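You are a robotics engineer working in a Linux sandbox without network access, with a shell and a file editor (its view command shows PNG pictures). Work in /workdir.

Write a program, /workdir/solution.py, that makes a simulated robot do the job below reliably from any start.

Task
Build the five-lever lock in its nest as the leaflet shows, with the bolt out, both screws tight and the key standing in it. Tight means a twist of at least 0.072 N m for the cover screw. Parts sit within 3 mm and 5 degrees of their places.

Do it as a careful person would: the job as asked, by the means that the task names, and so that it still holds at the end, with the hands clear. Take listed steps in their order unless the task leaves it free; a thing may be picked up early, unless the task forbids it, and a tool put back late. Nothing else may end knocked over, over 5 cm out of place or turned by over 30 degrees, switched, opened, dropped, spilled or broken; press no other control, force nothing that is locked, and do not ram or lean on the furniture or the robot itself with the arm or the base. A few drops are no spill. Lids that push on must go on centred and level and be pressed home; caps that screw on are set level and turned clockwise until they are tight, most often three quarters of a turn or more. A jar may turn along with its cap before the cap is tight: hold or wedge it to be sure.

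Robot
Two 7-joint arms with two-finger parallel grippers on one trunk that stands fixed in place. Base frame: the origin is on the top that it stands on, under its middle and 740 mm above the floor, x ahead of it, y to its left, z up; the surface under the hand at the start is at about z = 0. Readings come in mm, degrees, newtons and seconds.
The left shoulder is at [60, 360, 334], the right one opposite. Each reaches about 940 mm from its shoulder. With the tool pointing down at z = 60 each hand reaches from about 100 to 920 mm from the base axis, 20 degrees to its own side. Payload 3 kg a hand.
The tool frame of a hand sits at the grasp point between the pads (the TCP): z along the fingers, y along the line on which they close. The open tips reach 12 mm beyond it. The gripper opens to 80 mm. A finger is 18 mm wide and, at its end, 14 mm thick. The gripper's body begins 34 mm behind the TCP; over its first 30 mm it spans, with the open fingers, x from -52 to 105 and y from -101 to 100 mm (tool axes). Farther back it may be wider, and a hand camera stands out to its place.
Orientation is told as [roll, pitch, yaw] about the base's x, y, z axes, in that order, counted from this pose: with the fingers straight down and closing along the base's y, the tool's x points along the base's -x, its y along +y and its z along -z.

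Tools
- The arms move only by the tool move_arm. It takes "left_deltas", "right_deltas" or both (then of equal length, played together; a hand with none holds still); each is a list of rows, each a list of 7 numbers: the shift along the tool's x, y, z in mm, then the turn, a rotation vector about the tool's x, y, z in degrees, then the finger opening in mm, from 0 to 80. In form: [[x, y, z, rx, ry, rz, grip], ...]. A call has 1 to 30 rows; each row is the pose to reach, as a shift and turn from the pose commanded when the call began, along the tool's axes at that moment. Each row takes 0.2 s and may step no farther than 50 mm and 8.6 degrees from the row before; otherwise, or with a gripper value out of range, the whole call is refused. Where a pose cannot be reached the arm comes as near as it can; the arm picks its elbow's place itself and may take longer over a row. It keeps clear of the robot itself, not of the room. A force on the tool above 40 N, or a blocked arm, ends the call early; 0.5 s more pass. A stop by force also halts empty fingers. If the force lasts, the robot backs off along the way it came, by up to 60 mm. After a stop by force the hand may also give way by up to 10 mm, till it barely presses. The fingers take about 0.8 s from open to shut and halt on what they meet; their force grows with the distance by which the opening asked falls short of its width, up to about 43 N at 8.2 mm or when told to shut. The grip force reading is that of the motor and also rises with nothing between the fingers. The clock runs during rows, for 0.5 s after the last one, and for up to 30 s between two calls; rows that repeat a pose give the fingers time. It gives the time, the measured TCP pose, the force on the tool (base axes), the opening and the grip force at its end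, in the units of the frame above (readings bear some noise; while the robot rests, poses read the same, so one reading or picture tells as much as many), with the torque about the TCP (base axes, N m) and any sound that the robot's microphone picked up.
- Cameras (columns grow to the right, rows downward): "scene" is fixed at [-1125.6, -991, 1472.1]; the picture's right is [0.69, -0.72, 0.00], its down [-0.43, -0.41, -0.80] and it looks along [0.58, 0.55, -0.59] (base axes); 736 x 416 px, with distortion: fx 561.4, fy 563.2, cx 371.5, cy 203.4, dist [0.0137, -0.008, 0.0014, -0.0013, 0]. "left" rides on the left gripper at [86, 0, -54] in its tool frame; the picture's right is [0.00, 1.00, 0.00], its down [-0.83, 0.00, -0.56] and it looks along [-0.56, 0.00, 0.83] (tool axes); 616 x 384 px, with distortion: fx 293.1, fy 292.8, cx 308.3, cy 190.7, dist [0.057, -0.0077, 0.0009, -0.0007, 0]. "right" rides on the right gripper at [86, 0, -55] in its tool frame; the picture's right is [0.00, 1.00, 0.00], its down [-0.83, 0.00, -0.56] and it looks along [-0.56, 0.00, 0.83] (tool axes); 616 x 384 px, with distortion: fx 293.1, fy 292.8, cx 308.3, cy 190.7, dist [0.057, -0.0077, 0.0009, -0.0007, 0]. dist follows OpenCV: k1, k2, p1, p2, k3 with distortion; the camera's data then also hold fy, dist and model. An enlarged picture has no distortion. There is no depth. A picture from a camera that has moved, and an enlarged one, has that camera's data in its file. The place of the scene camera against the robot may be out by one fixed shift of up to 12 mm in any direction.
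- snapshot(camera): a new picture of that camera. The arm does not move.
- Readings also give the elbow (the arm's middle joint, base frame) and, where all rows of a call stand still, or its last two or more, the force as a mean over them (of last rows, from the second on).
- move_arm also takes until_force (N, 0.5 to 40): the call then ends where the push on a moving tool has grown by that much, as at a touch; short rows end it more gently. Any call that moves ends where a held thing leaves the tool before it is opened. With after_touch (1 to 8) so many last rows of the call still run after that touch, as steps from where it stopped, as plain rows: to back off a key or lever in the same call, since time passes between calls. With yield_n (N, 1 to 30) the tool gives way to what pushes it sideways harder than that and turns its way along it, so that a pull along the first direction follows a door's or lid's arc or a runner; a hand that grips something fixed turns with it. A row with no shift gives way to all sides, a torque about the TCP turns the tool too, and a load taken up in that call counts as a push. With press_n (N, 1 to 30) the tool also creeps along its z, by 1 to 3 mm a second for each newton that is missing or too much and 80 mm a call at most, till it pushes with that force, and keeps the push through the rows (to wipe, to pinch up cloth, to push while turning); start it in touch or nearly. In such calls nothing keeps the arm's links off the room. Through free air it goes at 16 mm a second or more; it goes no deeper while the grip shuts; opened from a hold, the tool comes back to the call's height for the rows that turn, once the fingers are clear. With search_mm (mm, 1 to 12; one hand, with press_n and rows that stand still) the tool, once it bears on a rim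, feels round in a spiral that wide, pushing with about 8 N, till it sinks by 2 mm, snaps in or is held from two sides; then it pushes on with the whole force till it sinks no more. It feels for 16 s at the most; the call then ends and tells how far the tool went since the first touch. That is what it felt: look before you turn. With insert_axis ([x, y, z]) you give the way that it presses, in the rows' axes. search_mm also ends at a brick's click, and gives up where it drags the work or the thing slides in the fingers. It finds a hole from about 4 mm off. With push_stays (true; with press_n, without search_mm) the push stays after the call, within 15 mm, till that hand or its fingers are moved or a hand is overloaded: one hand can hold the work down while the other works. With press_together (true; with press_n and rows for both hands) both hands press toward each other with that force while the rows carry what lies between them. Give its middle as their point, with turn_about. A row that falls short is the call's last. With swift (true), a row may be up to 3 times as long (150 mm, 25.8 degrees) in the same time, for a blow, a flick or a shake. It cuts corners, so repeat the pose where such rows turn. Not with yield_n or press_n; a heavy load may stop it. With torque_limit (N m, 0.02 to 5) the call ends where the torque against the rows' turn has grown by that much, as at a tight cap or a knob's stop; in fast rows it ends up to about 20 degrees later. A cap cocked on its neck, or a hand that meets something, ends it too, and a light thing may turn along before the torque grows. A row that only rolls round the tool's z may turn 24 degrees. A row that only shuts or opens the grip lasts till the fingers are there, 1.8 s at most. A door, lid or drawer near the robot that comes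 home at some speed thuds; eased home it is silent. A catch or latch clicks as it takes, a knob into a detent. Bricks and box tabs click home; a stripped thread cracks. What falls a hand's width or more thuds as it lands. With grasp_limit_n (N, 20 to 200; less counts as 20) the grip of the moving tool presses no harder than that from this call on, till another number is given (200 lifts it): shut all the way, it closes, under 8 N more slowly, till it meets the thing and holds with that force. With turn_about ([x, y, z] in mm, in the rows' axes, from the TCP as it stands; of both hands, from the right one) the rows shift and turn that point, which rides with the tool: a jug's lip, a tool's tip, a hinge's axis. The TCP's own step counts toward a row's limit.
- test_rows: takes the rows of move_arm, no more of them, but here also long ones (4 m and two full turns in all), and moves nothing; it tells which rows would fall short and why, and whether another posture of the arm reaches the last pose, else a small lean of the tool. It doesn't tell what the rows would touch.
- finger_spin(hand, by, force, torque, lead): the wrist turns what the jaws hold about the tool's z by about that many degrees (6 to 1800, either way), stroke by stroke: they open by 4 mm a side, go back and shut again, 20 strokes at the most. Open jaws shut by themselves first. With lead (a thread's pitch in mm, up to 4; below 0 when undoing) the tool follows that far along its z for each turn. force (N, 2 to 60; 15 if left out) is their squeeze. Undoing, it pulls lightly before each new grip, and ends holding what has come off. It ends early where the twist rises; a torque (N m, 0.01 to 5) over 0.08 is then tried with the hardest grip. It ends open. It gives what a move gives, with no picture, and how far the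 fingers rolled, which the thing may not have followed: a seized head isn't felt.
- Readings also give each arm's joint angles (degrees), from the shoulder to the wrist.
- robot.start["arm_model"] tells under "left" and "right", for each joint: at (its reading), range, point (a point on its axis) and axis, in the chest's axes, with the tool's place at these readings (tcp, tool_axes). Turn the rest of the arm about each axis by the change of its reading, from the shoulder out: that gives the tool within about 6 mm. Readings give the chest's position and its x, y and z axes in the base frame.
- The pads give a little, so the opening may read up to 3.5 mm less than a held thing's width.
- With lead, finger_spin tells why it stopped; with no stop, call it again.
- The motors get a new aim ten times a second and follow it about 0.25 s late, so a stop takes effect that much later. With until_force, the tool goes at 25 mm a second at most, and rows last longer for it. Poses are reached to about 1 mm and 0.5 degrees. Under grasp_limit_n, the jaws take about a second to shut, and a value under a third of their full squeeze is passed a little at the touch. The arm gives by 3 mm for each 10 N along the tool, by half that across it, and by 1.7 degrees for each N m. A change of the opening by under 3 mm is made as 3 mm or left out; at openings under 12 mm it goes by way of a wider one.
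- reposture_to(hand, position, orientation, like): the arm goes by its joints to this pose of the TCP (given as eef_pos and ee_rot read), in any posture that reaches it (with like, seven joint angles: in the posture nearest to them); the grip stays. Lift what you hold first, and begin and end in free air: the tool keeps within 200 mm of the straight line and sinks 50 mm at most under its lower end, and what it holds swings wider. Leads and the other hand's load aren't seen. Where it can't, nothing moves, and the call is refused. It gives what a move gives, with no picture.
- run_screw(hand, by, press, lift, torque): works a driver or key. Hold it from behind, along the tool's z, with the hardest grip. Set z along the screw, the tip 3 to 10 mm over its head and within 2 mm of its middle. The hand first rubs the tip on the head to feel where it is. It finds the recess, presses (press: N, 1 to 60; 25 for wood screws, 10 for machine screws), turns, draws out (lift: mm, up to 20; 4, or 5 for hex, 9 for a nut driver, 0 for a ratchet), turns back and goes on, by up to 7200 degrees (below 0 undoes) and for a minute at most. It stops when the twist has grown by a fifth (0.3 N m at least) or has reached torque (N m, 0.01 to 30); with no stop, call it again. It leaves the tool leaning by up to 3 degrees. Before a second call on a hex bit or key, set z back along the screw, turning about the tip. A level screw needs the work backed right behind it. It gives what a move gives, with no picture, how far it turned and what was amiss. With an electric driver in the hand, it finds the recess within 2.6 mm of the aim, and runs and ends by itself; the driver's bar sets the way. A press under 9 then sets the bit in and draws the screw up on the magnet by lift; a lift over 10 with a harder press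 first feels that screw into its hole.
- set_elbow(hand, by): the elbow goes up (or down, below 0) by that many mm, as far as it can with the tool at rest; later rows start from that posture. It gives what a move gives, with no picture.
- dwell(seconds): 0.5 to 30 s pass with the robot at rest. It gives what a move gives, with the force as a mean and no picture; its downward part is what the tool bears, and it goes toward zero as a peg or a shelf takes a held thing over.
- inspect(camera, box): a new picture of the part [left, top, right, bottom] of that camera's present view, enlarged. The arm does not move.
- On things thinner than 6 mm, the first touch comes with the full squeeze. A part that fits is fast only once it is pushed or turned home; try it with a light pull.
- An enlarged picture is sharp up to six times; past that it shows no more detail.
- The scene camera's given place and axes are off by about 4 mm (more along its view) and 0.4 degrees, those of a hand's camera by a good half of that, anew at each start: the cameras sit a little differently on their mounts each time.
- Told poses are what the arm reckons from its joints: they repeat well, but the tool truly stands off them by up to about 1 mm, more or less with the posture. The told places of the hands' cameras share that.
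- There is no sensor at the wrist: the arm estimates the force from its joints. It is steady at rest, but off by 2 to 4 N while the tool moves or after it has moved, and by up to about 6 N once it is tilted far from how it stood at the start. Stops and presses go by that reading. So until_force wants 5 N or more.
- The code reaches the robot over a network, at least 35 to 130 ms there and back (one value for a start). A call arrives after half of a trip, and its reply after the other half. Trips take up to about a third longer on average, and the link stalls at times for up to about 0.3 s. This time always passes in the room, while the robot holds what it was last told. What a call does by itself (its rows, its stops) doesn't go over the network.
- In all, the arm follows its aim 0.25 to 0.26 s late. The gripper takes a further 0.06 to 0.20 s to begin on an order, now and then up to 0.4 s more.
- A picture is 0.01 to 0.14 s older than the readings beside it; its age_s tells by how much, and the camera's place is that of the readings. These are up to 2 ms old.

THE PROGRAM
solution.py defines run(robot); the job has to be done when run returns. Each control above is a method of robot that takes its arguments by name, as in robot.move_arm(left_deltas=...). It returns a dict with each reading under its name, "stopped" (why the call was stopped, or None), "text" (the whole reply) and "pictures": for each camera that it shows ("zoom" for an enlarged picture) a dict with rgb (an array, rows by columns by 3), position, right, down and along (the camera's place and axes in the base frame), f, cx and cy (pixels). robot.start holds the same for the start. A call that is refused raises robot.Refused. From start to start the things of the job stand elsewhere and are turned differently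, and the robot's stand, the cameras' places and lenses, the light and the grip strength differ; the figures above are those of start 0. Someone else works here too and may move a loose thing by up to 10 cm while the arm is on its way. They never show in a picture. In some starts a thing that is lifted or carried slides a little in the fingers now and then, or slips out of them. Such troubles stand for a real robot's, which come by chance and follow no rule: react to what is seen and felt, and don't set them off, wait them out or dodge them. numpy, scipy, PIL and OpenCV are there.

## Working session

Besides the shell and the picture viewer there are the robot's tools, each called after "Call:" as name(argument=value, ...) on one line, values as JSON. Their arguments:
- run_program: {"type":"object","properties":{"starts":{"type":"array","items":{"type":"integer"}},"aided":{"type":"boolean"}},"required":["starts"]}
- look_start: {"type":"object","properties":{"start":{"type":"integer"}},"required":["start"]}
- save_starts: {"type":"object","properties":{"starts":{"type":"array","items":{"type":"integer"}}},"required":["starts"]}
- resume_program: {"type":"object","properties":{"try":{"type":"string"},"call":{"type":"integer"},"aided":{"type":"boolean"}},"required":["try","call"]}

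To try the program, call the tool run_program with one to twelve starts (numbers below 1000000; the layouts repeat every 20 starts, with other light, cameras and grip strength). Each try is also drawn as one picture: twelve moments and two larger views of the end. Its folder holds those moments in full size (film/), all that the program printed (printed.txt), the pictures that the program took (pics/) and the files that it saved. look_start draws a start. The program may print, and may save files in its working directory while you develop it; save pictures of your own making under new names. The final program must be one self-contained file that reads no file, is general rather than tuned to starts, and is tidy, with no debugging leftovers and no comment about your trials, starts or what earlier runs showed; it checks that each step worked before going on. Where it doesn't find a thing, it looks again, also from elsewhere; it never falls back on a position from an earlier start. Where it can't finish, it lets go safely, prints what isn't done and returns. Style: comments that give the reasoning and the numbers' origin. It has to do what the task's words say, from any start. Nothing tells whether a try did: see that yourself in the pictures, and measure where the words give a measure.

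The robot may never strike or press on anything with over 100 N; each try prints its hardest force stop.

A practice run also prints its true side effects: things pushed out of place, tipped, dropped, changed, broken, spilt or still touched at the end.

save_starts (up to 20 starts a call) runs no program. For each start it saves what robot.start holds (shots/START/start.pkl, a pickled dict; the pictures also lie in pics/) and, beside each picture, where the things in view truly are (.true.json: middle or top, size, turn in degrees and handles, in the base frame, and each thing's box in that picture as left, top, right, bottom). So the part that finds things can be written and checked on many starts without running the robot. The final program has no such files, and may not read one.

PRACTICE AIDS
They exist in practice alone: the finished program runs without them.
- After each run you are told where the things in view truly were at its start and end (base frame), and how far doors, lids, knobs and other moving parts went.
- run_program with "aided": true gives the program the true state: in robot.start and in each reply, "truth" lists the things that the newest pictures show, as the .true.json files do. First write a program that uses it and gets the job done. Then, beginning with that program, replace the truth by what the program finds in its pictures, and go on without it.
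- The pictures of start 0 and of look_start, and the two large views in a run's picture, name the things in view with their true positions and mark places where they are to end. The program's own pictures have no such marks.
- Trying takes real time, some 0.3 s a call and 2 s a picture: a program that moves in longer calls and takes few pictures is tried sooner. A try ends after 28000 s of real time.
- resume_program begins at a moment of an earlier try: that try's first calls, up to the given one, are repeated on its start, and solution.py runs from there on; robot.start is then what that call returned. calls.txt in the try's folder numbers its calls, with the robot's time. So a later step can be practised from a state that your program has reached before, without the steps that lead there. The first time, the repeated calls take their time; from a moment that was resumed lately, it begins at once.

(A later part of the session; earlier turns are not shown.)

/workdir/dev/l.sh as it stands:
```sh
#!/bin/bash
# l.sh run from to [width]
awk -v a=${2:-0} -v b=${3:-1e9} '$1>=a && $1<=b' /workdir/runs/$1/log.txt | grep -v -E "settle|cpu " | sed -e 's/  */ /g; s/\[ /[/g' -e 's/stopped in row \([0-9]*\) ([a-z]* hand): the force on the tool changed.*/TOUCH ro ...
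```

```bash
cd /workdir; dev/l.sh 045_start22 0 2000 170 | grep -v -E "stroke|survey|spots" | cut -c1-170 | head -190
```

```text
 7.8 calibrate left [-0.8 -0.34 -1.97 0.08 0.05 -0.05] q 1.00
 9.8 calibrate right [1.28 -1.09 -4.39 -0.08 0.05 0.06] q 0.99
 9.8 001_case q 0.86 [302.78 48.55 0.64 0.31 -0.03 -89.98] score 0.69
 9.8 002_key q 0.21 [265.3 -267.17 2.2 -0.44 0.19 92.92] score 0.03
 9.8 003_key q 0.88 [266.9 -322.5 2.08 1.36 -1.48 -90.07] score 0.35
 9.8 004_screw_1 q 0.74 [378.4 -333.79 4.37 64.41 56.48 -80.98] score 0.38
 9.8 005_screw_2 q 0.72 [273.87 -402.79 4.51 62.55 57.74 -78.62] score 0.42
 9.8 ===== bolt t 9.8
 9.8 plan bolt right hold (-39.35, 0, 12) pitch 10 yaw 55 -> 0 lean 10 cost 3.4 room 2.3 8.0 
 29.7 008_bolt q 0.80 [372.9 -436.74 -1.26 -0.04 0.16 -34.6 ] score 0.60
 31.1 009_bolt_stereo q 0.83 [372.73 -436.88 -0.67 -0.13 0.06 -34.62] flat
 36.6 grip short 0.7 off [0.4 0.04 -0.62] right [340.6 -414.1 19.9] miss [-0.2 -0.21 0.36] F [0.7, 0.8, 0.9] gap 35.8 31.9 q [-11 14 -8 164 -61 9 -14] ['head pan, tilt: [
 47.1 011_case q 0.88 [302.63 48.23 -0.11 -0.2 -0.01 -90.05] change [0.33 -0.15 -0.75 -0.34 -0.32 -0.06]
 47.1 012_bolt_held q 0.91 [315.11 63.92 38.96 0.44 -0.17 -89.88] change [-0.98 0.32 0.03 0.02 -0.27 0.01] slid q 0.91 [-1. 0.23 0.45 0.21 -0.36 0.05]
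 55.7 ! right [314.4 102.7 31. ] miss [-0.03 0.08 1.22] F [-0.1, 1.0, 2.2] gap 35.8 32.2 q [36 33 22 126 -7 29 62] ['head pan, tilt: [-1.7, 64.4]', "TOUCH row 15
 55.7 seat off [-0.17 0.48 0.38]
 58.5 013_bolt q 0.85 [314.5 63.59 10.81 0.17 -0.03 -89.88] score 0.58
 58.5 placed bolt off [-0.45 -0.17 -0.01 0.24 0.23 0.17]
 58.5 >> the bolt is in
 58.5 ===== red lever t 58.5
 58.5 plan red lever right hold (-47, 0, 1) pitch 20 yaw -178 -> 91 lean 20 cost 2.6 room 6.3 0.9 
 63.4 limber right 0.4 [34. 28. 24. 127. -5. 33. 61.] [60. 26. 0. 127. 15. 34. 47.] 
 71.2 014_red_lever q 0.99 [332.46 240.95 12.43 0.22 0. 2.04] score 0.76
 72.3 015_red_lever_stereo q 0.97 [332.59 241. 11.88 0.01 -0.08 1.98] flat
 77.4 grip short -0.8 off [-0.41 0.11 0.33] right [286.6 239.3 24.4] miss [-0.27 -0.12 0. ] F [0.3, 0.5, 1.2] gap 22.8 31.9 q [63 43 8 106 -49 33 -72] ['head pan, tilt: [
 86.3 017_case q 0.83 [301.35 47.8 -0.04 -0.08 -0.08 -89.95] change [0.42 -1.28 0.07 0.12 0.03 0.1 ]
 86.3 018_red_lever_held q 0.91 [313.84 12.13 38.29 -0.34 0.06 -87.78] change [0.51 -0.04 -1. -0.49 0.1 -0.44] slid q 0.91 [0.51 -0.04 -1. -0.49 0.1 -0.44]
 90.2 ! right [312.2 61.5 38.1] miss [0.14 0.76 7.97] F [1.9, -0.3, 0.4] gap 22.8 31.7 q [60 29 1 125 -15 44 -17] ['head pan, tilt: [-1.7, 64.4]', "TOUCH row 5
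 92.0 seat off [0.04 0.56 1.09]
 94.6 019_red_lever q 0.92 [314.16 13.3 14.99 -0.72 -0.49 -87.45] score 0.55
 94.6 placed red lever off [0.55 0.78 0.97 -0.14 -0.67 2.5 ]
 94.6 >> the red lever is in
 94.6 ===== green lever t 94.6
 94.6 plan green lever left hold (-47, 0, 1) pitch 20 yaw -3 -> -88 lean 20 cost 4.5 room 6.4 1.0 
 97.4 limber right 0.7 [60. 26. 2. 126. -15. 47. -17.] [36. 29. 25. 124. -29. 51. -8.] 
 108.5 020_green_lever q 0.94 [332.42 411.77 12.96 0.18 0.3 -2.86] score 0.69
 109.7 021_green_lever_stereo q 0.96 [332.47 411.82 12.86 0.26 -0.11 -2.87] flat
 115.7 grip short -0.1 off [-0.11 -0.28 0.19] left [284.3 413.9 25.6] miss [-1.08 -0.12 -0.05] F [-1.6, -0.9, 0.0] gap 22.8 32.0 q [4 9 -15 170 -8 20 -6] ['head pan, tilt
 124.6 023_case q 0.82 [303.04 48.58 0.64 0.16 -0.19 -89.9 ] change [-0.77 1.69 0.69 0.23 0.09 0.05]
 124.6 024_green_lever_held q 0.99 [313.01 14.37 37.57 -0.47 0.48 -87.96] change [-0.42 -0.05 -0. 0.33 -0.07 -0.5 ] slid q 0.99 [-0.42 -0.06 -0.25 0.33 0.1 -0.53]
 128.9 seat off [-0.07 -0.11 0.23]
 131.3 025_green_lever q 0.94 [314.99 15.01 17.02 1.23 -0.13 -88.17] score 0.52
 131.3 placed green lever off [-0.4 -0.04 0.02 0.64 0.72 1.73]
 131.3 >> the green lever is in
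 131.3 ===== white lever t 131.3
 131.3 plan white lever left hold (-47, 0, 1) pitch 20 yaw 1 -> -88 lean 20 cost 2.5 room 6.3 1.0 
 136.9 026_white_lever q 0.95 [332.14 185.71 12.98 0.2 0.18 1.11] score 0.71
 138.2 027_white_lever_stereo q 0.96 [332.12 185.7 13.11 0.15 0.07 1.13] flat
 143.2 grip short -0.3 off [0.08 0.08 0.3 ] left [283.7 184.8 25.9] miss [-0.18 0.08 -0.91] F [0.5, 0.0, 1.0] gap 22.8 32.1 q [26 12 10 162 25 24 13] ['head pan, tilt: [-
 152.0 029_case q 0.84 [302.98 48.62 0.55 0.14 -0.3 -89.96] change [-0.04 -0.06 -0.09 0.05 -0.09 -0.06]
 152.0 030_white_lever_held q 0.97 [314.47 15.36 37. 0.75 -0.33 -88.19] change [-0.24 -0.09 -0. -0.33 0.41 0.51] slid q 0.98 [-0.24 -0.06 0.31 -0.32 0.2 0.56]
 157.1 seat off [-0.63 0.4 0.44]
 159.5 031_white_lever q 0.95 [314.93 15.4 19.69 1.1 -0.01 -88.24] score 0.60
 159.5 placed white lever off [-0.73 0.02 0.42 0.43 0.81 1.72]
 159.5 >> the white lever is in
 159.5 ===== blue lever t 159.5
 159.5 plan blue lever left hold (-47, 0, 1) pitch 30 yaw -1 -> -88 lean 30 cost 3.1 room 7.7 1.0 
 164.8 032_blue_lever q 0.98 [332.27 355.69 12.92 0.3 -0.24 -0.9 ] score 0.74
 166.1 033_blue_lever_stereo q 0.97 [332.24 355.76 12.94 0.21 -0.16 -0.92] flat
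 172.2 grip short -0.2 off [-0.38 0.24 -0.01] left [284.9 356.7 26.2] miss [-0.83 0.4 -0.2 ] F [-1.6, -0.7, 0.9] gap 22.8 31.8 q [11 12 -9 164 4 34 -3] ['head pan, tilt: 
 180.8 035_case q 0.79 [303.01 48.71 0.6 0.15 -0.27 -89.97] change [-0.09 0.03 0.05 -0.01 0.03 -0.01]
 180.8 036_blue_lever_held q 0.93 [314.72 15.4 36.95 0.72 -0.17 -88.79] change [-0.63 0.07 0.01 -0.03 0.4 0.78] slid q 0.93 [-0.63 0.07 0.39 -0.17 0.09 0.82]
 187.9 seat off [0.62 -0.01 1.04]
 190.5 037_blue_lever q 0.94 [315.12 15.9 22.07 1.74 0.36 -88.3 ] score 0.58
 190.5 placed blue lever off [-1.16 0.2 0.47 0.62 1.43 1.66]
 190.5 >> the blue lever is in
 190.5 ===== black lever t 190.5
 190.5 plan black lever left hold (-47, 0, 1) pitch 30 yaw 3 -> -88 lean 30 cost 3.0 room 6.8 1.1 
 195.6 038_black_lever q 0.96 [332.43 300.2 13.01 0.19 0.11 3.16] score 0.71
 196.8 039_black_lever_stereo q 0.96 [332.41 300.16 13.09 0.15 -0.15 3.13] flat
 202.9 grip short -0.6 off [-0.68 0.35 0.34] left [285.2 297.9 25.9] miss [-0.66 0.71 -0.98] F [-2.7, -1.3, 0.3] gap 22.8 32.1 q [16 12 -3 163 15 35 2] ['head pan, tilt: 
 211.9 041_case q 0.78 [303.13 48.69 0.5 0.14 -0.3 -89.98] change [0.02 0.12 -0.1 0.01 -0.02 -0.01]
 211.9 042_black_lever_held q 0.95 [314.99 15.87 36.99 0.43 0.08 -88.6 ] change [-0.31 -0.01 -0. 0.01 0.35 0.34] slid q 0.95 [-0.31 -0.01 -0.35 0.08 0.67 0.34]
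 217.3 seat off [0.26 0.08 0.27]
 219.6 043_black_lever q 0.97 [315.08 15.57 23.46 1.21 -0.04 -88.39] score 0.62
 219.6 placed black lever off [-0.84 0.05 -0.35 0.52 0.85 1.58]
 219.6 >> the black lever is in
 219.6 ===== curtain t 219.6
 219.6 plan curtain left hold (0, -1.95, 12.5) pitch 20 yaw -6 -> 0 lean 20 cost 2.5 room 7.9 8.0 [400. -241.95 0. 0. 0. 180. ]
 231.2 044_curtain q 0.99 [219.09 97.17 -0.19 -0.16 -0.21 173. ] score 0.70
 232.5 045_curtain_stereo q 0.98 [219.03 97.38 0.69 -0.25 -0.02 172.99] flat
 238.5 grip short 0.5 off [0.15 0.07 -0.43] left [220.7 99.2 22. ] miss [0.02 0.07 -0.7 ] F [-2.5, -1.1, -1.1] gap 18.5 32.1 q [38 15 17 160 29 22 20] ['head pan, tilt: [
 245.5 046_curtain_held q 0.97 [399.89 -242.37 6.42 -0.77 0.52 179.62] change [-0.04 -0.12 0.02 0.31 -0.57 -0.06] slid q 0.97 [-0.03 -0.14 0.49 0.24 -0.4 -0.05]
 248.7 ! left [402.3 -240.8 22.1] miss [0.75 -0.88 3.53] F [-0.9, 0.1, 1.7] gap 18.5 31.9 q [49 57 10 76 10 60 50] ['head pan, tilt: [-1.7, 64.4]', "TOUCH row 6
 251.5 plan curtain left hold (0, 0, 12.5) pitch 10 yaw -90 -> 0 lean 10 cost 0.8 room 8.5 5.5 
 256.1 047_curtain q 0.90 [400.93 -242.66 0.03 -0.38 0.56 179.49] score 0.57
 257.4 048_curtain_stereo q 0.91 [400.61 -242.05 0.9 -0.27 0.07 179.77] flat
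 264.7 grip short 0.5 off [0.42 0.35 -0.25] left [400.9 -242.5 21.1] miss [-0.52 0.83 0.18] F [-1.2, -0.4, -0.6] gap 13.9 32.4 q [50 56 15 80 -22 56 -17] ['head pan, tilt
 273.8 050_case q 0.90 [303.24 48.33 0.32 0.26 0.07 -89.85] change [0.36 0.12 -0.18 -0.16 0.32 0.13]
 273.8 051_curtain_held q 0.97 [282.09 47.9 38.18 -0.35 -0.39 -89.17] change [-0.17 0. 0.04 -0.19 0.37 -0.52] slid q 0.99 [-0.15 -0.01 1.23 -0.13 0.47 -0.48]
 280.0 ! left [284.2 47.2 33.6] miss [-0.03 0.02 3.06] F [-1.5, -0.6, -0.9] gap 13.9 31.9 q [40 17 12 153 13 17 40] ['head pan, tilt: [-1.7, 64.4]', "TOUCH row 5
 281.5 ! left [284.3 47.3 31.9] miss [0.1 0.1 1.3] F [-1.1, -0.5, -0.1] gap 13.9 31.9 q [40 18 12 153 13 17 40] ['head pan, tilt: [-1.7, 64.4]', "TOUCH row 4
 281.5 seat off [-0.25 0.17 0.3 ]
 284.3 052_curtain q 0.97 [284.42 47.35 11.53 0.47 -0.28 -89.72] score 0.58
 284.3 placed curtain off [-0.11 0.2 0.25 0.36 -0.1 0.13]
 284.3 >> the curtain is in
 284.3 ===== cover t 284.3
 284.3 plan cover left hold (1, -23, 9) pitch 20 yaw -132 -> -180 lean 20 cost 0.5 room 5.1 7.3 
 290.8 053_cover q 0.22 [309.88 -162.18 0.44 0.57 -0.47 -41.6 ] score 0.07
 290.8 >> the cover is not where it was
 299.9 055_cover q 0.97 [352.85 -120.65 0.27 0.19 -0.08 -46.18] score 0.84
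 302.6 056_cover_stereo q 0.93 [352.78 -120.62 0.28 0.26 -0.1 -46.17] flat
 302.6 plan cover right hold (1, -23, 9) pitch 20 yaw 44 -> 0 lean 20 cost 1.0 room 5.0 6.1 
 305.8 limber left 0.4 [39. 14. 12. 118. 18. 66. 41.] [27. 15. 24. 118. 14. 65. 44.] 
 317.5 057_cover q 0.99 [352.41 -120.86 -0.03 -0.15 0.04 -46.29] score 0.81
 318.7 058_cover_stereo q 0.96 [352.44 -120.87 -0.03 -0.16 0.07 -46.29] flat
 325.8 grip short 0.6 off [-0.11 -0.39 -0.58] right [338.1 -136.5 18.5] miss [1.59 0.29 0.41] F [1.2, 1.1, 0.3] gap 16.8 32.4 q [20 21 16 148 -15 33 7] ['head pan, tilt: 
 333.7 060_case q 0.88 [303.15 48.61 0.14 -0.01 0.05 -90.02] change [-0.28 -0.1 -0.18 -0.16 -0.19 -0.17]
 337.1 061_cover_held q 0.91 [305.77 49.14 39.53 0.56 -0.44 -89.71] change [-0.85 -0.06 0.18 -0.15 -0.47 -0.23] slid q 0.91 [-0.85 -0.06 0.18 -0.15 -0.47 -0.23]
 342.0 ! right [281. 47.6 48.6] miss [-0.42 0.07 1.27] F [1.1, -0.3, -1.1] gap 16.8 31.7 q [31 25 25 136 12 33 45] ['head pan, tilt: [-1.7, 64.4]', "TOUCH row 5
 342.0 seat off [-0.24 -0.05 0.23]
 345.0 062_cover q 0.95 [302.91 48.57 30.13 0.05 0.03 -90.24] score 0.45
 345.0 placed cover off [0.03 -0.26 -0.01 0.06 0.02 -0.22]
 345.0 >> the cover is in
 345.0 ===== screw 1 t 345.0
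 345.0 plan screw 1 right hold (0, 0, 1.5) pitch 50 yaw -98 -> 90 lean 27 cost 4.3 room 2.3 2.3 
 350.9 063_screw_1 q 0.83 [379.74 -335.15 4.22 65.35 55.77 -82.14] score 0.44
 352.8 064_screw_1_stereo q 0.81 [379.68 -335.3 4.82 65.36 55.85 -82.13] flat
 359.6 grip short -0.5 off [-0.33 -0.08 0.48] right [378.9 -339.7 15.2] miss [-0.06 0.17 -0.61] F [-0.8, 0.5, 0.0] gap 7.9 22.9 q [-19 23 4 154 80 49 6] ['head pan, tilt:
 373.7 066_case q 0.85 [302.27 47.88 0.05 0.17 -0.08 -90.07] change [0.73 -0.87 -0.09 0.2 0.03 -0.04]
 373.7 067_screw_1_held q 0.64 [332.98 0.85 49.68 -4.23 3.28 89.87] change [0.46 -0.1 0. 0.05 4.7 -0.66] slid q 0.66 [0.54 -0.24 -3.6 -0. 5.04 -0.12]
 380.0 peck 0 off [0.37 -0.41 0.44]
 382.8 068_screw_1 q 0.87 [332.6 0. 37.34 -0.39 -0.57 -95.15] score 0.51
 382.8 placed screw 1 off [0.81 -0.53 -0.15 -0.04 -0.66 -5.08]
 382.8 tighten right yaw -180.0 swing 167 cost 0.08791370119121003
 385.7 limber right 2.9 [-6. 28. 38. 155. -45. -16. -19.] [-13. 30. 48. 157. -25. -16. -38.] 
 390.3 069_case q 0.96 [302.67 46.74 -0.25 0.16 -0.1 -90.2 ] change [1.14 0.39 -0.3 0.01 -0.01 -0.14]
 390.3 070_head q 0.93 [333.42 -0.34 37.16 0.18 0.24 -90.2 ] off [-0.06 0.03 4.96 -0.21 0.22 -0. ]
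 440.6 071_head q 0.79 [333.39 -0.59 34.12 0.08 -0.11 -90.2 ] off [0.19 -0.01 1.91 -0.04 -0.06 0. ]
 481.1 072_head q 0.76 [333.39 -0.58 32. 0.03 -0.14 -90.2 ] off [0.18 -0.01 -0.21 -0.06 -0.11 0. ]
 488.9 073_head q 0.70 [333.41 -0.58 31.99 0.09 -0.06 -90.2 ] off [0.18 -0. -0.22 -0.08 -0.02 -0. ]
 488.9 likeness 0.99
 488.9 >> the screw 1 is in
 488.9 ===== screw 2 t 488.9
 488.9 plan screw 2 right hold (0, 0, 1.5) pitch 50 yaw -95 -> 0 lean 27 cost 2.1 room 2.3 2.3 
 492.8 limber right 0.7 [-12. 29. 58. 142. -52. 32. -90.] [24. 16. 26. 146. -19. 21. -113.] 
 503.1 limber right 1.7 [-9. 14. -34. 161. 52. 61. 2.] [-17. 13. -26. 161. 50. 59. 3.] 
 503.1 075_screw_2 q 0.81 [275.19 -404.24 4.35 63.8 58.2 -77.8 ] score 0.45
 504.8 076_screw_2_stereo q 0.80 [275.18 -404.5 4.13 63.14 57.38 -79.33] flat
 511.4 grip short -0.1 off [0.01 0.05 0.13] right [274.8 -409. 15. ] miss [0.06 0.1 -0.44] F [-1.0, 0.0, 1.2] gap 7.9 23.3 q [-15 22 -18 161 66 56 -5] ['head pan, tilt: [
 520.6 foretold [75. 17. -10. 143. -69. 23. 131.] [112. 23. -45. 146. -48. 12. 118.]
 522.5 078_case q 0.78 [303.65 47.94 0.12 0.28 -0.02 -89.9 ] change [-1.21 0.98 0.37 0.02 0.13 0.3 ]
 522.5 079_screw_2_held q 0.73 [274. 93.75 48.62 -0.33 4.44 -0.08] change [1.25 -0.06 2.74 0.02 4.55 -0.31] slid q 0.73 [1.25 -0.06 2.74 0.02 4.55 -0.31]
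 527.4 ! right [259.7 94.7 51.5] miss [-0.03 -0.1 3.82] F [-0.9, 0.8, 1.7] gap 7.9 22.7 q [126 38 -51 141 -19 8 102] ['head pan, tilt: [-1.7, 64.4]', "TOUCH row 4
 528.7 ! right [259.4 94.8 51.5] miss [-0.3 0.1 3.61] F [-1.0, 0.5, 1.8] gap 7.9 23.0 q [127 39 -51 141 -16 8 100] ['head pan, tilt: [-1.7, 64.4]', "TOUCH row 4
 528.7 peck 0 off [-0.33 -0. 3.61]
 531.9 peck 1.3 off [1.37 0.1 0.61]
 534.6 080_screw_2 q 0.90 [271.04 95.3 37.47 -0.6 0.08 -84.77] score 0.52
 534.6 placed screw 2 off [-0.51 -1.43 -0.08 -0.64 -0.49 5.13]
 534.6 tighten right yaw -165.0 swing 167 cost 0.08927075010899549
 534.6 awkward right 3.3 [131. 34. -56. 143. -17. 12. 98.]
 544.2 081_case q 0.92 [303.07 45.9 0.08 0.3 0.09 -90.03] change [2.04 -0.58 -0.04 -0.06 0.08 -0.13]
 544.2 082_head q 0.95 [272. 92.92 37.3 0.45 -0.3 -90.03] off [-0.16 -0.01 4.69 0.35 -0.15 0. ]
 596.4 083_head q 0.81 [271.94 93.03 34.52 0.62 0.02 -90.03] off [-0.26 -0.07 1.91 0.25 0.16 0. ]
 637.9 084_head q 0.93 [271.97 92.87 32.19 0.68 -0.2 -90.03] off [-0.09 -0.05 -0.42 0.43 0.06 0. ]
 645.2 085_head q 0.94 [271.96 92.88 32.38 0.65 -0.2 -90.03] off [-0.1 -0.06 -0.23 0.41 0.04 0. ]
 645.2 likeness 1.00
 645.2 >> the screw 2 is in
 645.2 ===== key t 645.2
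 645.2 plan key left hold (0, 0, 63.1) pitch 0 yaw -90 -> -90 lean 0 cost 0.9 room 24.7 25.3 
 647.5 limber right 0.5 [-1. 43. 62. 132. -61. 43. -90.] [36. 22. 26. 136. -22. 26. -115.] 
 655.7 test left  row 13 (row 13: the arm would meet the other arm; short by 20.0 mm and 0.0 degrees)
 655.7 test left  row 13 (row 13: the arm would meet the other arm; short by 20.0 mm and 0.0 degrees; no clear posture reaches the last pose from here; it does with the t
 655.7 plan key left hold (0, 0, 63.1) pitch 10 yaw -90 -> -90 lean 10 cost 1.6 room 24.6 25.4 
 655.7 test left  row 10, 13, 14, 15 (row 10: the arm would meet the other arm; short by 19.0 mm and 2.0 degrees)
 655.7 test left  row 10, 13, 14 (row 10: the arm would meet the other arm; short by 19.0 mm and 2.0 degrees; no clear posture reaches the last pose from here; it does wi
 655.7 plan key left hold (0, 0, 63.1) pitch -10 yaw -90 -> -90 lean 10 cost 1.8 room 25.2 25.4 
 655.7 test left  row 12 (row 12: the arm would meet the other arm; short by 18.0 mm and 1.0 degrees)
 655.7 test left  row 12 (row 12: the arm would meet the other arm; short by 18.0 mm and 1.0 degrees)
 655.7 plan key left hold (0, 0, 63.1) pitch -20 yaw -91 -> -90 lean 20 cost 2.8 room 26.2 25.3 
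 664.7 ! left [301.9 -320.4 127. ] miss [-2.73 0.61 -1.75] F [-0.8, -1.2, -0.8] gap 39.6 0.1 q [52 40 19 101 -14 22 -13] ['head pan, tilt: [-1.7, 64.4]']
 664.7 limber left 0.7 [52. 40. 19. 101. -14. 22. -13.] [52. 40. 19. 101. -14. 22. -13.] REFUSED
 664.7 087_key q 0.93 [266.46 -323.8 3.18 1.43 -1.65 -89.95] score 0.44
 666.0 088_key_stereo q 0.90 [266.29 -324.09 2.42 1.92 -1.33 -90.61] TILTED (flat 0.82)
 672.1 grip short 0.3 off [0.06 0.08 -0.21] left [263.8 -322.9 74. ] miss [0.08 0.12 0.45] F [-0.2, 0.2, 0.2] gap 24.7 31.9 q [58 44 15 102 -17 16 -8] ['head pan, tilt: [
 680.2 090_case q 0.81 [303.13 47.2 0.16 0.35 0.12 -89.95] change [-1.3 0.07 0.07 0.01 0.05 0.08]
 680.2 091_key_held q 0.88 [285.21 45.13 51.48 0.44 -1.36 -90.65] change [-0.32 -0.02 -1.79 0.46 -0.74 0.95] slid q 0.88 [-0.32 -0.02 -1.79 0.46 -0.74 0.95]
 688.7 ! left [284.5 45.3 81.9] miss [0.76 0.15 1.08] F [-1.9, 0.4, 0.9] gap 24.7 32.2 q [-10 17 56 166 0 -9 -46] ['head pan, tilt: [-1.7, 64.4]', "TOUCH row 1
 688.7 seat off [0.45 -0.36 -0.12]
 691.7 092_key q 0.95 [284.12 46.4 11.17 0.14 -0.25 -88.61] score 0.45
 691.7 placed key off [-0.28 0.02 0.07 0.1 -0.37 1.34]
 691.7 >> the key is in
```

View /workdir/runs/045_start22/film.png

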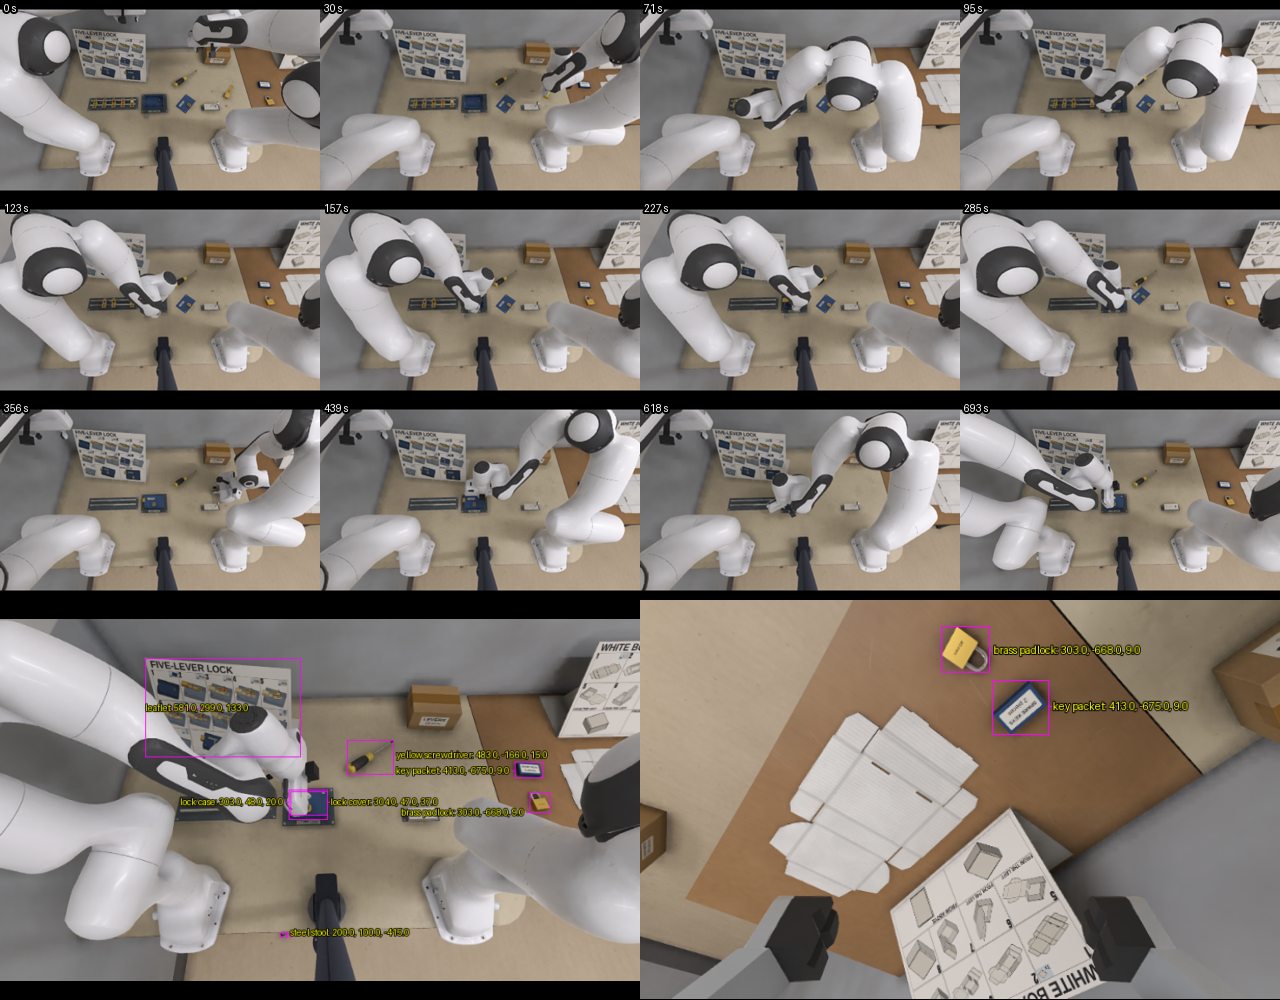

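```bash
cd /workdir && dev/l.sh 045_start25 0 110 200 | grep -v -E "stroke|survey|spots" | sed "s/\['head pan, tilt: \[[-0-9., ]*\]'//" ; echo ...; dev/l.sh 045_start25 110 2000 200 | grep -E "placed|>>|limber|awkward|uneasy|foretold|peck|_head|tighten|likeness|caught"; grep -n "stroke" runs/045_start25/log.txt | sed "s/\['head pan, tilt: \[[-0-9., ]*\]'//" | awk '{$1=$1};1' | cut -c1-230 | grep -v "gap 8\.[0-9]" | head -20
```

```text
 7.9 calibrate left [0.72 1.05 -4.38 -0.14 0.02 0.03] q 1.00
 9.8 calibrate right [2.91 -0.72 0.08 0.18 -0.08 -0.11] q 0.99
 9.8 001_case q 0.92 [302.74 -1.27 0.5 0.14 0.12 -89.95] score 0.69
 9.8 002_key q 0.16 [265.92 -314.22 3.69 -0.24 -0.05 95.32] score 0.08
 9.8 003_key q 0.89 [267.15 -372.72 3.5 0.89 -1.68 -89.98] score 0.34
 9.8 004_screw_1 q 0.73 [407.87 -19.06 4.29 -81.18 42.76 102.04] score 0.39
 9.8 005_screw_2 q 0.70 [409.34 -217.74 4.53 -35.29 71.21 44.32] score 0.32
 9.8 ===== bolt t 9.8
 9.8 plan bolt left hold (-39.35, 0, 12) pitch 20 yaw -35 -> 0 lean 20 cost 0.5 room 7.7 8.0 
 24.3 limber right 0.5 [9. -19. 8. 127. 12. 105. 16.] [-10. -20. 25. 126. 15. 106. 11.] 
 32.2 008_bolt q 0.89 [125.95 -65.08 -0.01 0.42 0.27 -124.88] score 0.59
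 33.4 009_bolt_stereo q 0.90 [125.96 -65.08 0.23 0.25 0.3 -124.87] flat
 39.0 grip short -0.3 off [-0.26 -0.25 -0.22] left [149.7 -34.1 21.4] miss [0.12 -0.39 -0.08] F [1.0, -0.4, -0.2] gap 35.8 39.8 q [44 26 26 142 0 31 36] []
 45.1 >> the bolt slipped out of the fingers
 50.6 011_bolt q 0.97 [314.32 9.72 10.33 0.02 0.11 -90.02] score 0.68
 52.8 012_bolt_stereo q 0.94 [314.41 9.71 10.43 0.2 0.37 -89.99] flat
 52.8 013_case q 0.93 [302.56 -1.59 0.43 0.09 0.1 -89.93] change [0.33 -0.18 -0.07 -0.02 -0.04 0.02]
 52.8 plan bolt left hold (-39.35, 0, 12) pitch 20 yaw 180 -> -180 lean 20 cost 0.2 room 6.7 8.0 
 60.8 014_bolt q 0.91 [315.73 9.76 10.03 -0.17 -0.27 -89.93] score 0.61
 62.2 015_bolt_stereo q 0.91 [315.72 10.02 11.16 0.18 -0. -89.96] flat
 67.7 grip short 0.4 off [0.41 -0.58 -0.39] left [314.5 49.9 32.6] miss [0.26 0.58 0.01] F [0.1, 0.7, 0.3] gap 35.6 39.9 q [26 20 19 148 -95 20 -44] []
 72.6 017_case q 0.89 [303.78 -1.08 0.66 0.04 -0.1 -89.89] change [-0.52 1.22 0.23 0.1 -0.16 0.04]
 72.6 018_bolt_held q 0.84 [314.74 15.03 38.92 0.7 0.18 -90.31] change [-0.48 -0.35 0.08 0.43 0.23 0.21] slid q 0.88 [-0.49 -0.33 1.13 -0.18 -0.04 0.16]
 81.2 ! left [314.2 52.6 32.7] miss [-0.53 -0.24 1.25] F [-0.4, -0.5, 0.9] gap 35.6 40.0 q [26 20 19 148 -96 20 -42] ["TOUCH row 14
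 81.2 seat off [-0.65 -0.3 0.01]
 83.9 019_bolt q 0.93 [315.78 14.41 10.78 0.71 -0.41 -89.6 ] score 0.58
 83.9 placed bolt off [-0.56 0.05 -0.88 0.63 0.23 0.29]
 83.9 >> the bolt is in
 83.9 ===== red lever t 83.9
 83.9 plan red lever left hold (-47, 0, 1) pitch 20 yaw 2 -> -88 lean 20 cost 2.5 room 5.1 1.0 
 92.5 020_red_lever q 0.97 [332.27 192.9 13.07 0.54 0.04 2.14] score 0.73
 93.8 021_red_lever_stereo q 0.97 [332.21 192.98 13.28 0.23 0.14 2.11] flat
 99.2 grip short 0.3 off [-0.21 0.64 -0.38] left [284.3 191.8 26.6] miss [0.3 0.65 -0.02] F [0.5, -0.3, -1.4] gap 22.7 40.4 q [16 13 18 163 20 23 16] []
 108.1 023_case q 0.88 [303.06 -0.59 0.31 0.03 0. -89.82] change [-0.49 -0.72 -0.34 -0.07 0.06 0.07]
 108.1 024_red_lever_held q 0.99 [316.06 -33.54 37.82 0.18 0.3 -88.82] change [0.05 0. 0.01 0.12 0.53 0.46] slid q 0.98 [0.05 0.02 1.05 -0.02 -0.16 0.58]
...
 115.3 placed red lever off [-0.63 0.23 0.46 0.72 0.52 1.37]
 115.3 >> the red lever is in
 160.3 placed green lever off [-0.77 0.05 0.68 0.47 0.83 1.87]
 160.3 >> the green lever is in
 190.1 placed white lever off [-0.11 -0.27 0.1 0.54 0.2 1.75]
 190.1 >> the white lever is in
 218.9 placed blue lever off [-0.65 -0.18 0.46 0.77 1.02 1.61]
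 218.9 >> the blue lever is in
 249.0 placed black lever off [-0.31 0.21 -0.13 0.45 0.48 2.17]
 249.0 >> the black lever is in
 276.9 placed curtain off [0.03 0.07 0.07 0.19 -0.03 -0.17]
 276.9 >> the curtain is in
 332.5 seat caught [-0.16 0.76 2.1 ]
 347.4 placed cover off [0.13 -0.98 0.3 -0.62 -0.58 -0.09]
 347.4 >> the cover is in
 406.3 peck 0 off [0.25 0.28 0.56]
 409.0 placed screw 1 off [0.09 0.41 0.06 0.15 -0.56 -2.48]
 409.0 tighten right yaw -180.0 swing 167 cost 0.0934483691031703
 413.3 072_head q 0.93 [332.14 -49.04 37.71 0.35 0.04 -89.94] off [0.03 0.04 4.84 -0.02 0.2 -0. ]
 433.4 >> the fingers lost the head of screw 1
 436.4 tighten right yaw -180.0 swing 167 cost 0.10547525680237861
 441.3 074_head q 0.94 [333.1 -49.66 37.82 0.21 -0.19 -89.87] off [0.15 0.03 4.83 0.01 0.03 -0. ]
 495.4 075_head q 0.81 [333.08 -49.27 36.13 0.02 -0.13 -89.87] off [-0.24 0.01 3.15 -0.15 -0.05 0. ]
 547.1 076_head q 0.83 [333.03 -49.53 33.86 0.25 -0.57 -89.87] off [0.02 -0.05 0.88 0.28 -0.18 0. ]
 554.4 077_head q 0.86 [333.02 -49.51 33.91 0.39 -0.57 -89.87] off [-0. -0.07 0.93 0.37 -0.1 0. ]
 554.4 likeness 0.99
 554.4 >> the screw 1 is in
 560.7 awkward right 2.4 [46. 31. -11. 123. -9. 75. -12.]
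 581.9 peck 0 off [-0.41 -0.02 0.49]
 584.6 placed screw 2 off [-0.45 -0.03 0.09 -0.41 -0.51 -0. ]
 584.6 tighten right yaw -165.0 swing 167 cost 0.10338655904069191
 584.6 awkward right 3.4 [134. 30. -61. 151. -15. 8. 93.]
 594.0 086_head q 0.87 [270.57 44.01 37.65 0.24 -0.02 -89.88] off [-0.17 -0.02 4.94 -0.11 0.14 -0. ]
 616.6 >> the fingers lost the head of screw 2
 619.8 tighten right yaw -165.0 swing 167 cost 0.1208942966008038
 622.9 limber right 0.4 [2. 26. 56. 143. -43. 30. 7.] [64. 13. 0. 145. 3. 22. -26.] 
 627.8 088_head q 0.40 [270.85 43.9 33.64 0.4 -0.28 -89.96] off [-0.01 0.03 1.01 -0.13 -0.08 0. ]
 627.8 >> screw 2 is not seen in its hole
 645.2 limber right 0.8 [50. 15. 5. 116. 21. 66. 43.] [9. 22. 49. 117. 5. 62. 55.] 
 676.0 peck 0 off [-0.26 0.25 0.07]
 678.7 placed screw 2 off [-0.19 0.23 -0.07 0.05 -0.07 -2.59]
 678.7 tighten left yaw -15.000000000000002 swing 167 cost 0.09214173210685939
 683.0 100_head q 0.96 [271.58 44.9 37.98 0.16 -0.12 -89.76] off [-0.14 0.08 5.02 0.01 -0.19 0. ]
 739.2 101_head q 0.98 [271.54 44.78 34.15 0.4 -0.31 -89.76] off [-0.01 0.03 1.19 0.27 -0.17 0. ]
 747.7 102_head q 0.99 [271.59 44.93 34.28 0.35 -0.24 -89.76] off [-0.15 0.08 1.32 0.2 -0.15 0. ]
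 747.7 likeness 0.38
 778.6 104_head q 0.93 [271.61 45.05 32.67 -0.25 0.63 -89.76] off [-0.27 0.1 -0.29 -0.73 0.02 -0. ]
 786.7 105_head q 0.96 [271.61 44.94 32.99 0.26 -0.03 -89.76] off [-0.16 0.09 0.03 0.01 -0.08 0. ]
 786.7 likeness 0.99
 786.7 >> the screw 2 is in
 792.9 limber left 0.4 [35. 7. 19. 160. -9. 14. 47.] [82. 7. -23. 159. 10. 15. 34.] 
 822.5 placed key off [-0.09 0.23 0.35 2.07 0.21 1.34]
 822.5 >> the key is in
197: 433.4 stroke right [319.2 -44.6 45.2] miss [0. 0. 0.] F [-0.7, 2.6, 0.3] gap 3.2 0.1 q [ 45 16 5 152 -4 12 -72] ['stopped in row 13 (right hand): the held thing left the tool; the commanded pose is now the measured one']
204: 447.6 stroke right [334.9 -49.1 46.2] miss [ 2.44 0.25 -0.11] F [5.8, 3.1, 0.9] gap 7.9 31.6 q [ 75 18 -21 151 29 13 15] []
206: 458.2 stroke right [334.1 -49.4 46.6] miss [ 1.64 -0.05 0.29] F [5.1, 2.1, -0.6] gap 7.8 29.9 q [ 74 18 -20 151 28 13 16] []
208: 469.8 stroke right [333.9 -49.4 46.2] miss [0. 0. 0.] F [4.2, 1.1, 0.3] gap 7.9 30.2 q [ 74 18 -20 151 28 13 16] []
209: 474.6 stroke right [335.2 -49. 46.3] miss [0. 0. 0.] F [10.0, 2.7, 1.2] gap 7.8 30.2 q [ 72 18 -18 151 26 13 16] []
212: 484.5 stroke right [332.4 -49.6 45.7] miss [-0.06 -0.25 -0.61] F [19.9, 2.0, 1.7] gap 7.9 30.8 q [ 74 18 -20 151 28 13 16] []
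217: 505.4 stroke right [335.1 -49.2 46.4] miss [2.02 0.07 0.22] F [9.8, 2.1, 0.7] gap 7.9 29.7 q [ 72 18 -18 151 26 13 16] []
218: 510.8 stroke right [335. -49.3 46.2] miss [ 1.92 -0.03 0.02] F [6.0, 5.1, -0.1] gap 7.8 32.4 q [ 72 18 -18 151 26 13 17] []
219: 516.2 stroke right [334.7 -49.3 46.2] miss [ 1.62 -0.03 0.02] F [7.1, 2.2, -0.8] gap 7.8 30.2 q [ 72 18 -18 151 25 14 17] []
220: 521.6 stroke right [335.3 -49.2 46.7] miss [2.22 0.07 0.52] F [9.0, 1.1, 0.1] gap 7.5 28.5 q [ 72 18 -18 151 25 14 18] []
221: 527.1 stroke right [335.2 -49.2 46.6] miss [2.12 0.07 0.42] F [9.5, 1.9, 1.1] gap 7.4 28.9 q [ 72 18 -18 151 25 13 17] []
222: 532.5 stroke right [335.1 -49.2 46.5] miss [2.02 0.07 0.32] F [8.8, 1.8, -0.6] gap 7.4 32.8 q [ 71 18 -18 151 25 13 17] []
223: 538.2 stroke right [331.9 -49.7 46.1] miss [-1.18 -0.43 -0.08] F [-0.1, -0.4, 2.7] gap 7.6 30.3 q [ 72 18 -18 151 24 14 18] []
224: 543.1 stroke right [332. -49.7 46.2] miss [-1.08 -0.43 0.02] F [-0.6, 1.9, 0.0] gap 7.6 30.6 q [ 72 18 -18 151 25 14 17] []
226: 551.4 stroke right [333.6 -49.2 46.2] miss [0.58 0.33 0.02] F [0.8, 0.3, -0.6] gap 7.9 24.9 q [ 44 17 4 152 -6 12 -82] []
253: 607.9 stroke right [273.1 45.2 48.2] miss [0. 0. 0.] F [14.8, 9.8, 0.5] gap 7.9 31.0 q [ 20 26 36 141 -44 22 66] []
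256: 616.6 stroke right [257.1 54.9 48.3] miss [0. 0. 0.] F [1.5, -0.6, -0.9] gap 3.7 0.1 q [ 10 32 46 140 -53 26 13] ['stopped in row 16 (right hand): the force on the tool passed its limit at 50 N (the readings are from after th
284: 691.2 stroke left [272.4 44.7 47.2] miss [ 0.98 0.15 -0.24] F [2.0, 3.1, 2.0] gap 7.8 29.7 q [ 5 20 40 154 -53 17 -88] []
285: 696.6 stroke left [271.6 44.7 46.6] miss [ 0.18 0.15 -0.84] F [3.3, 3.4, -1.2] gap 7.9 30.7 q [ 6 20 39 154 -53 16 -88] []
286: 702.0 stroke left [271.7 44.7 47. ] miss [ 0.28 0.15 -0.44] F [2.8, 2.8, -1.2] gap 7.9 31.8 q [ 5 20 40 154 -52 16 -88] []
```

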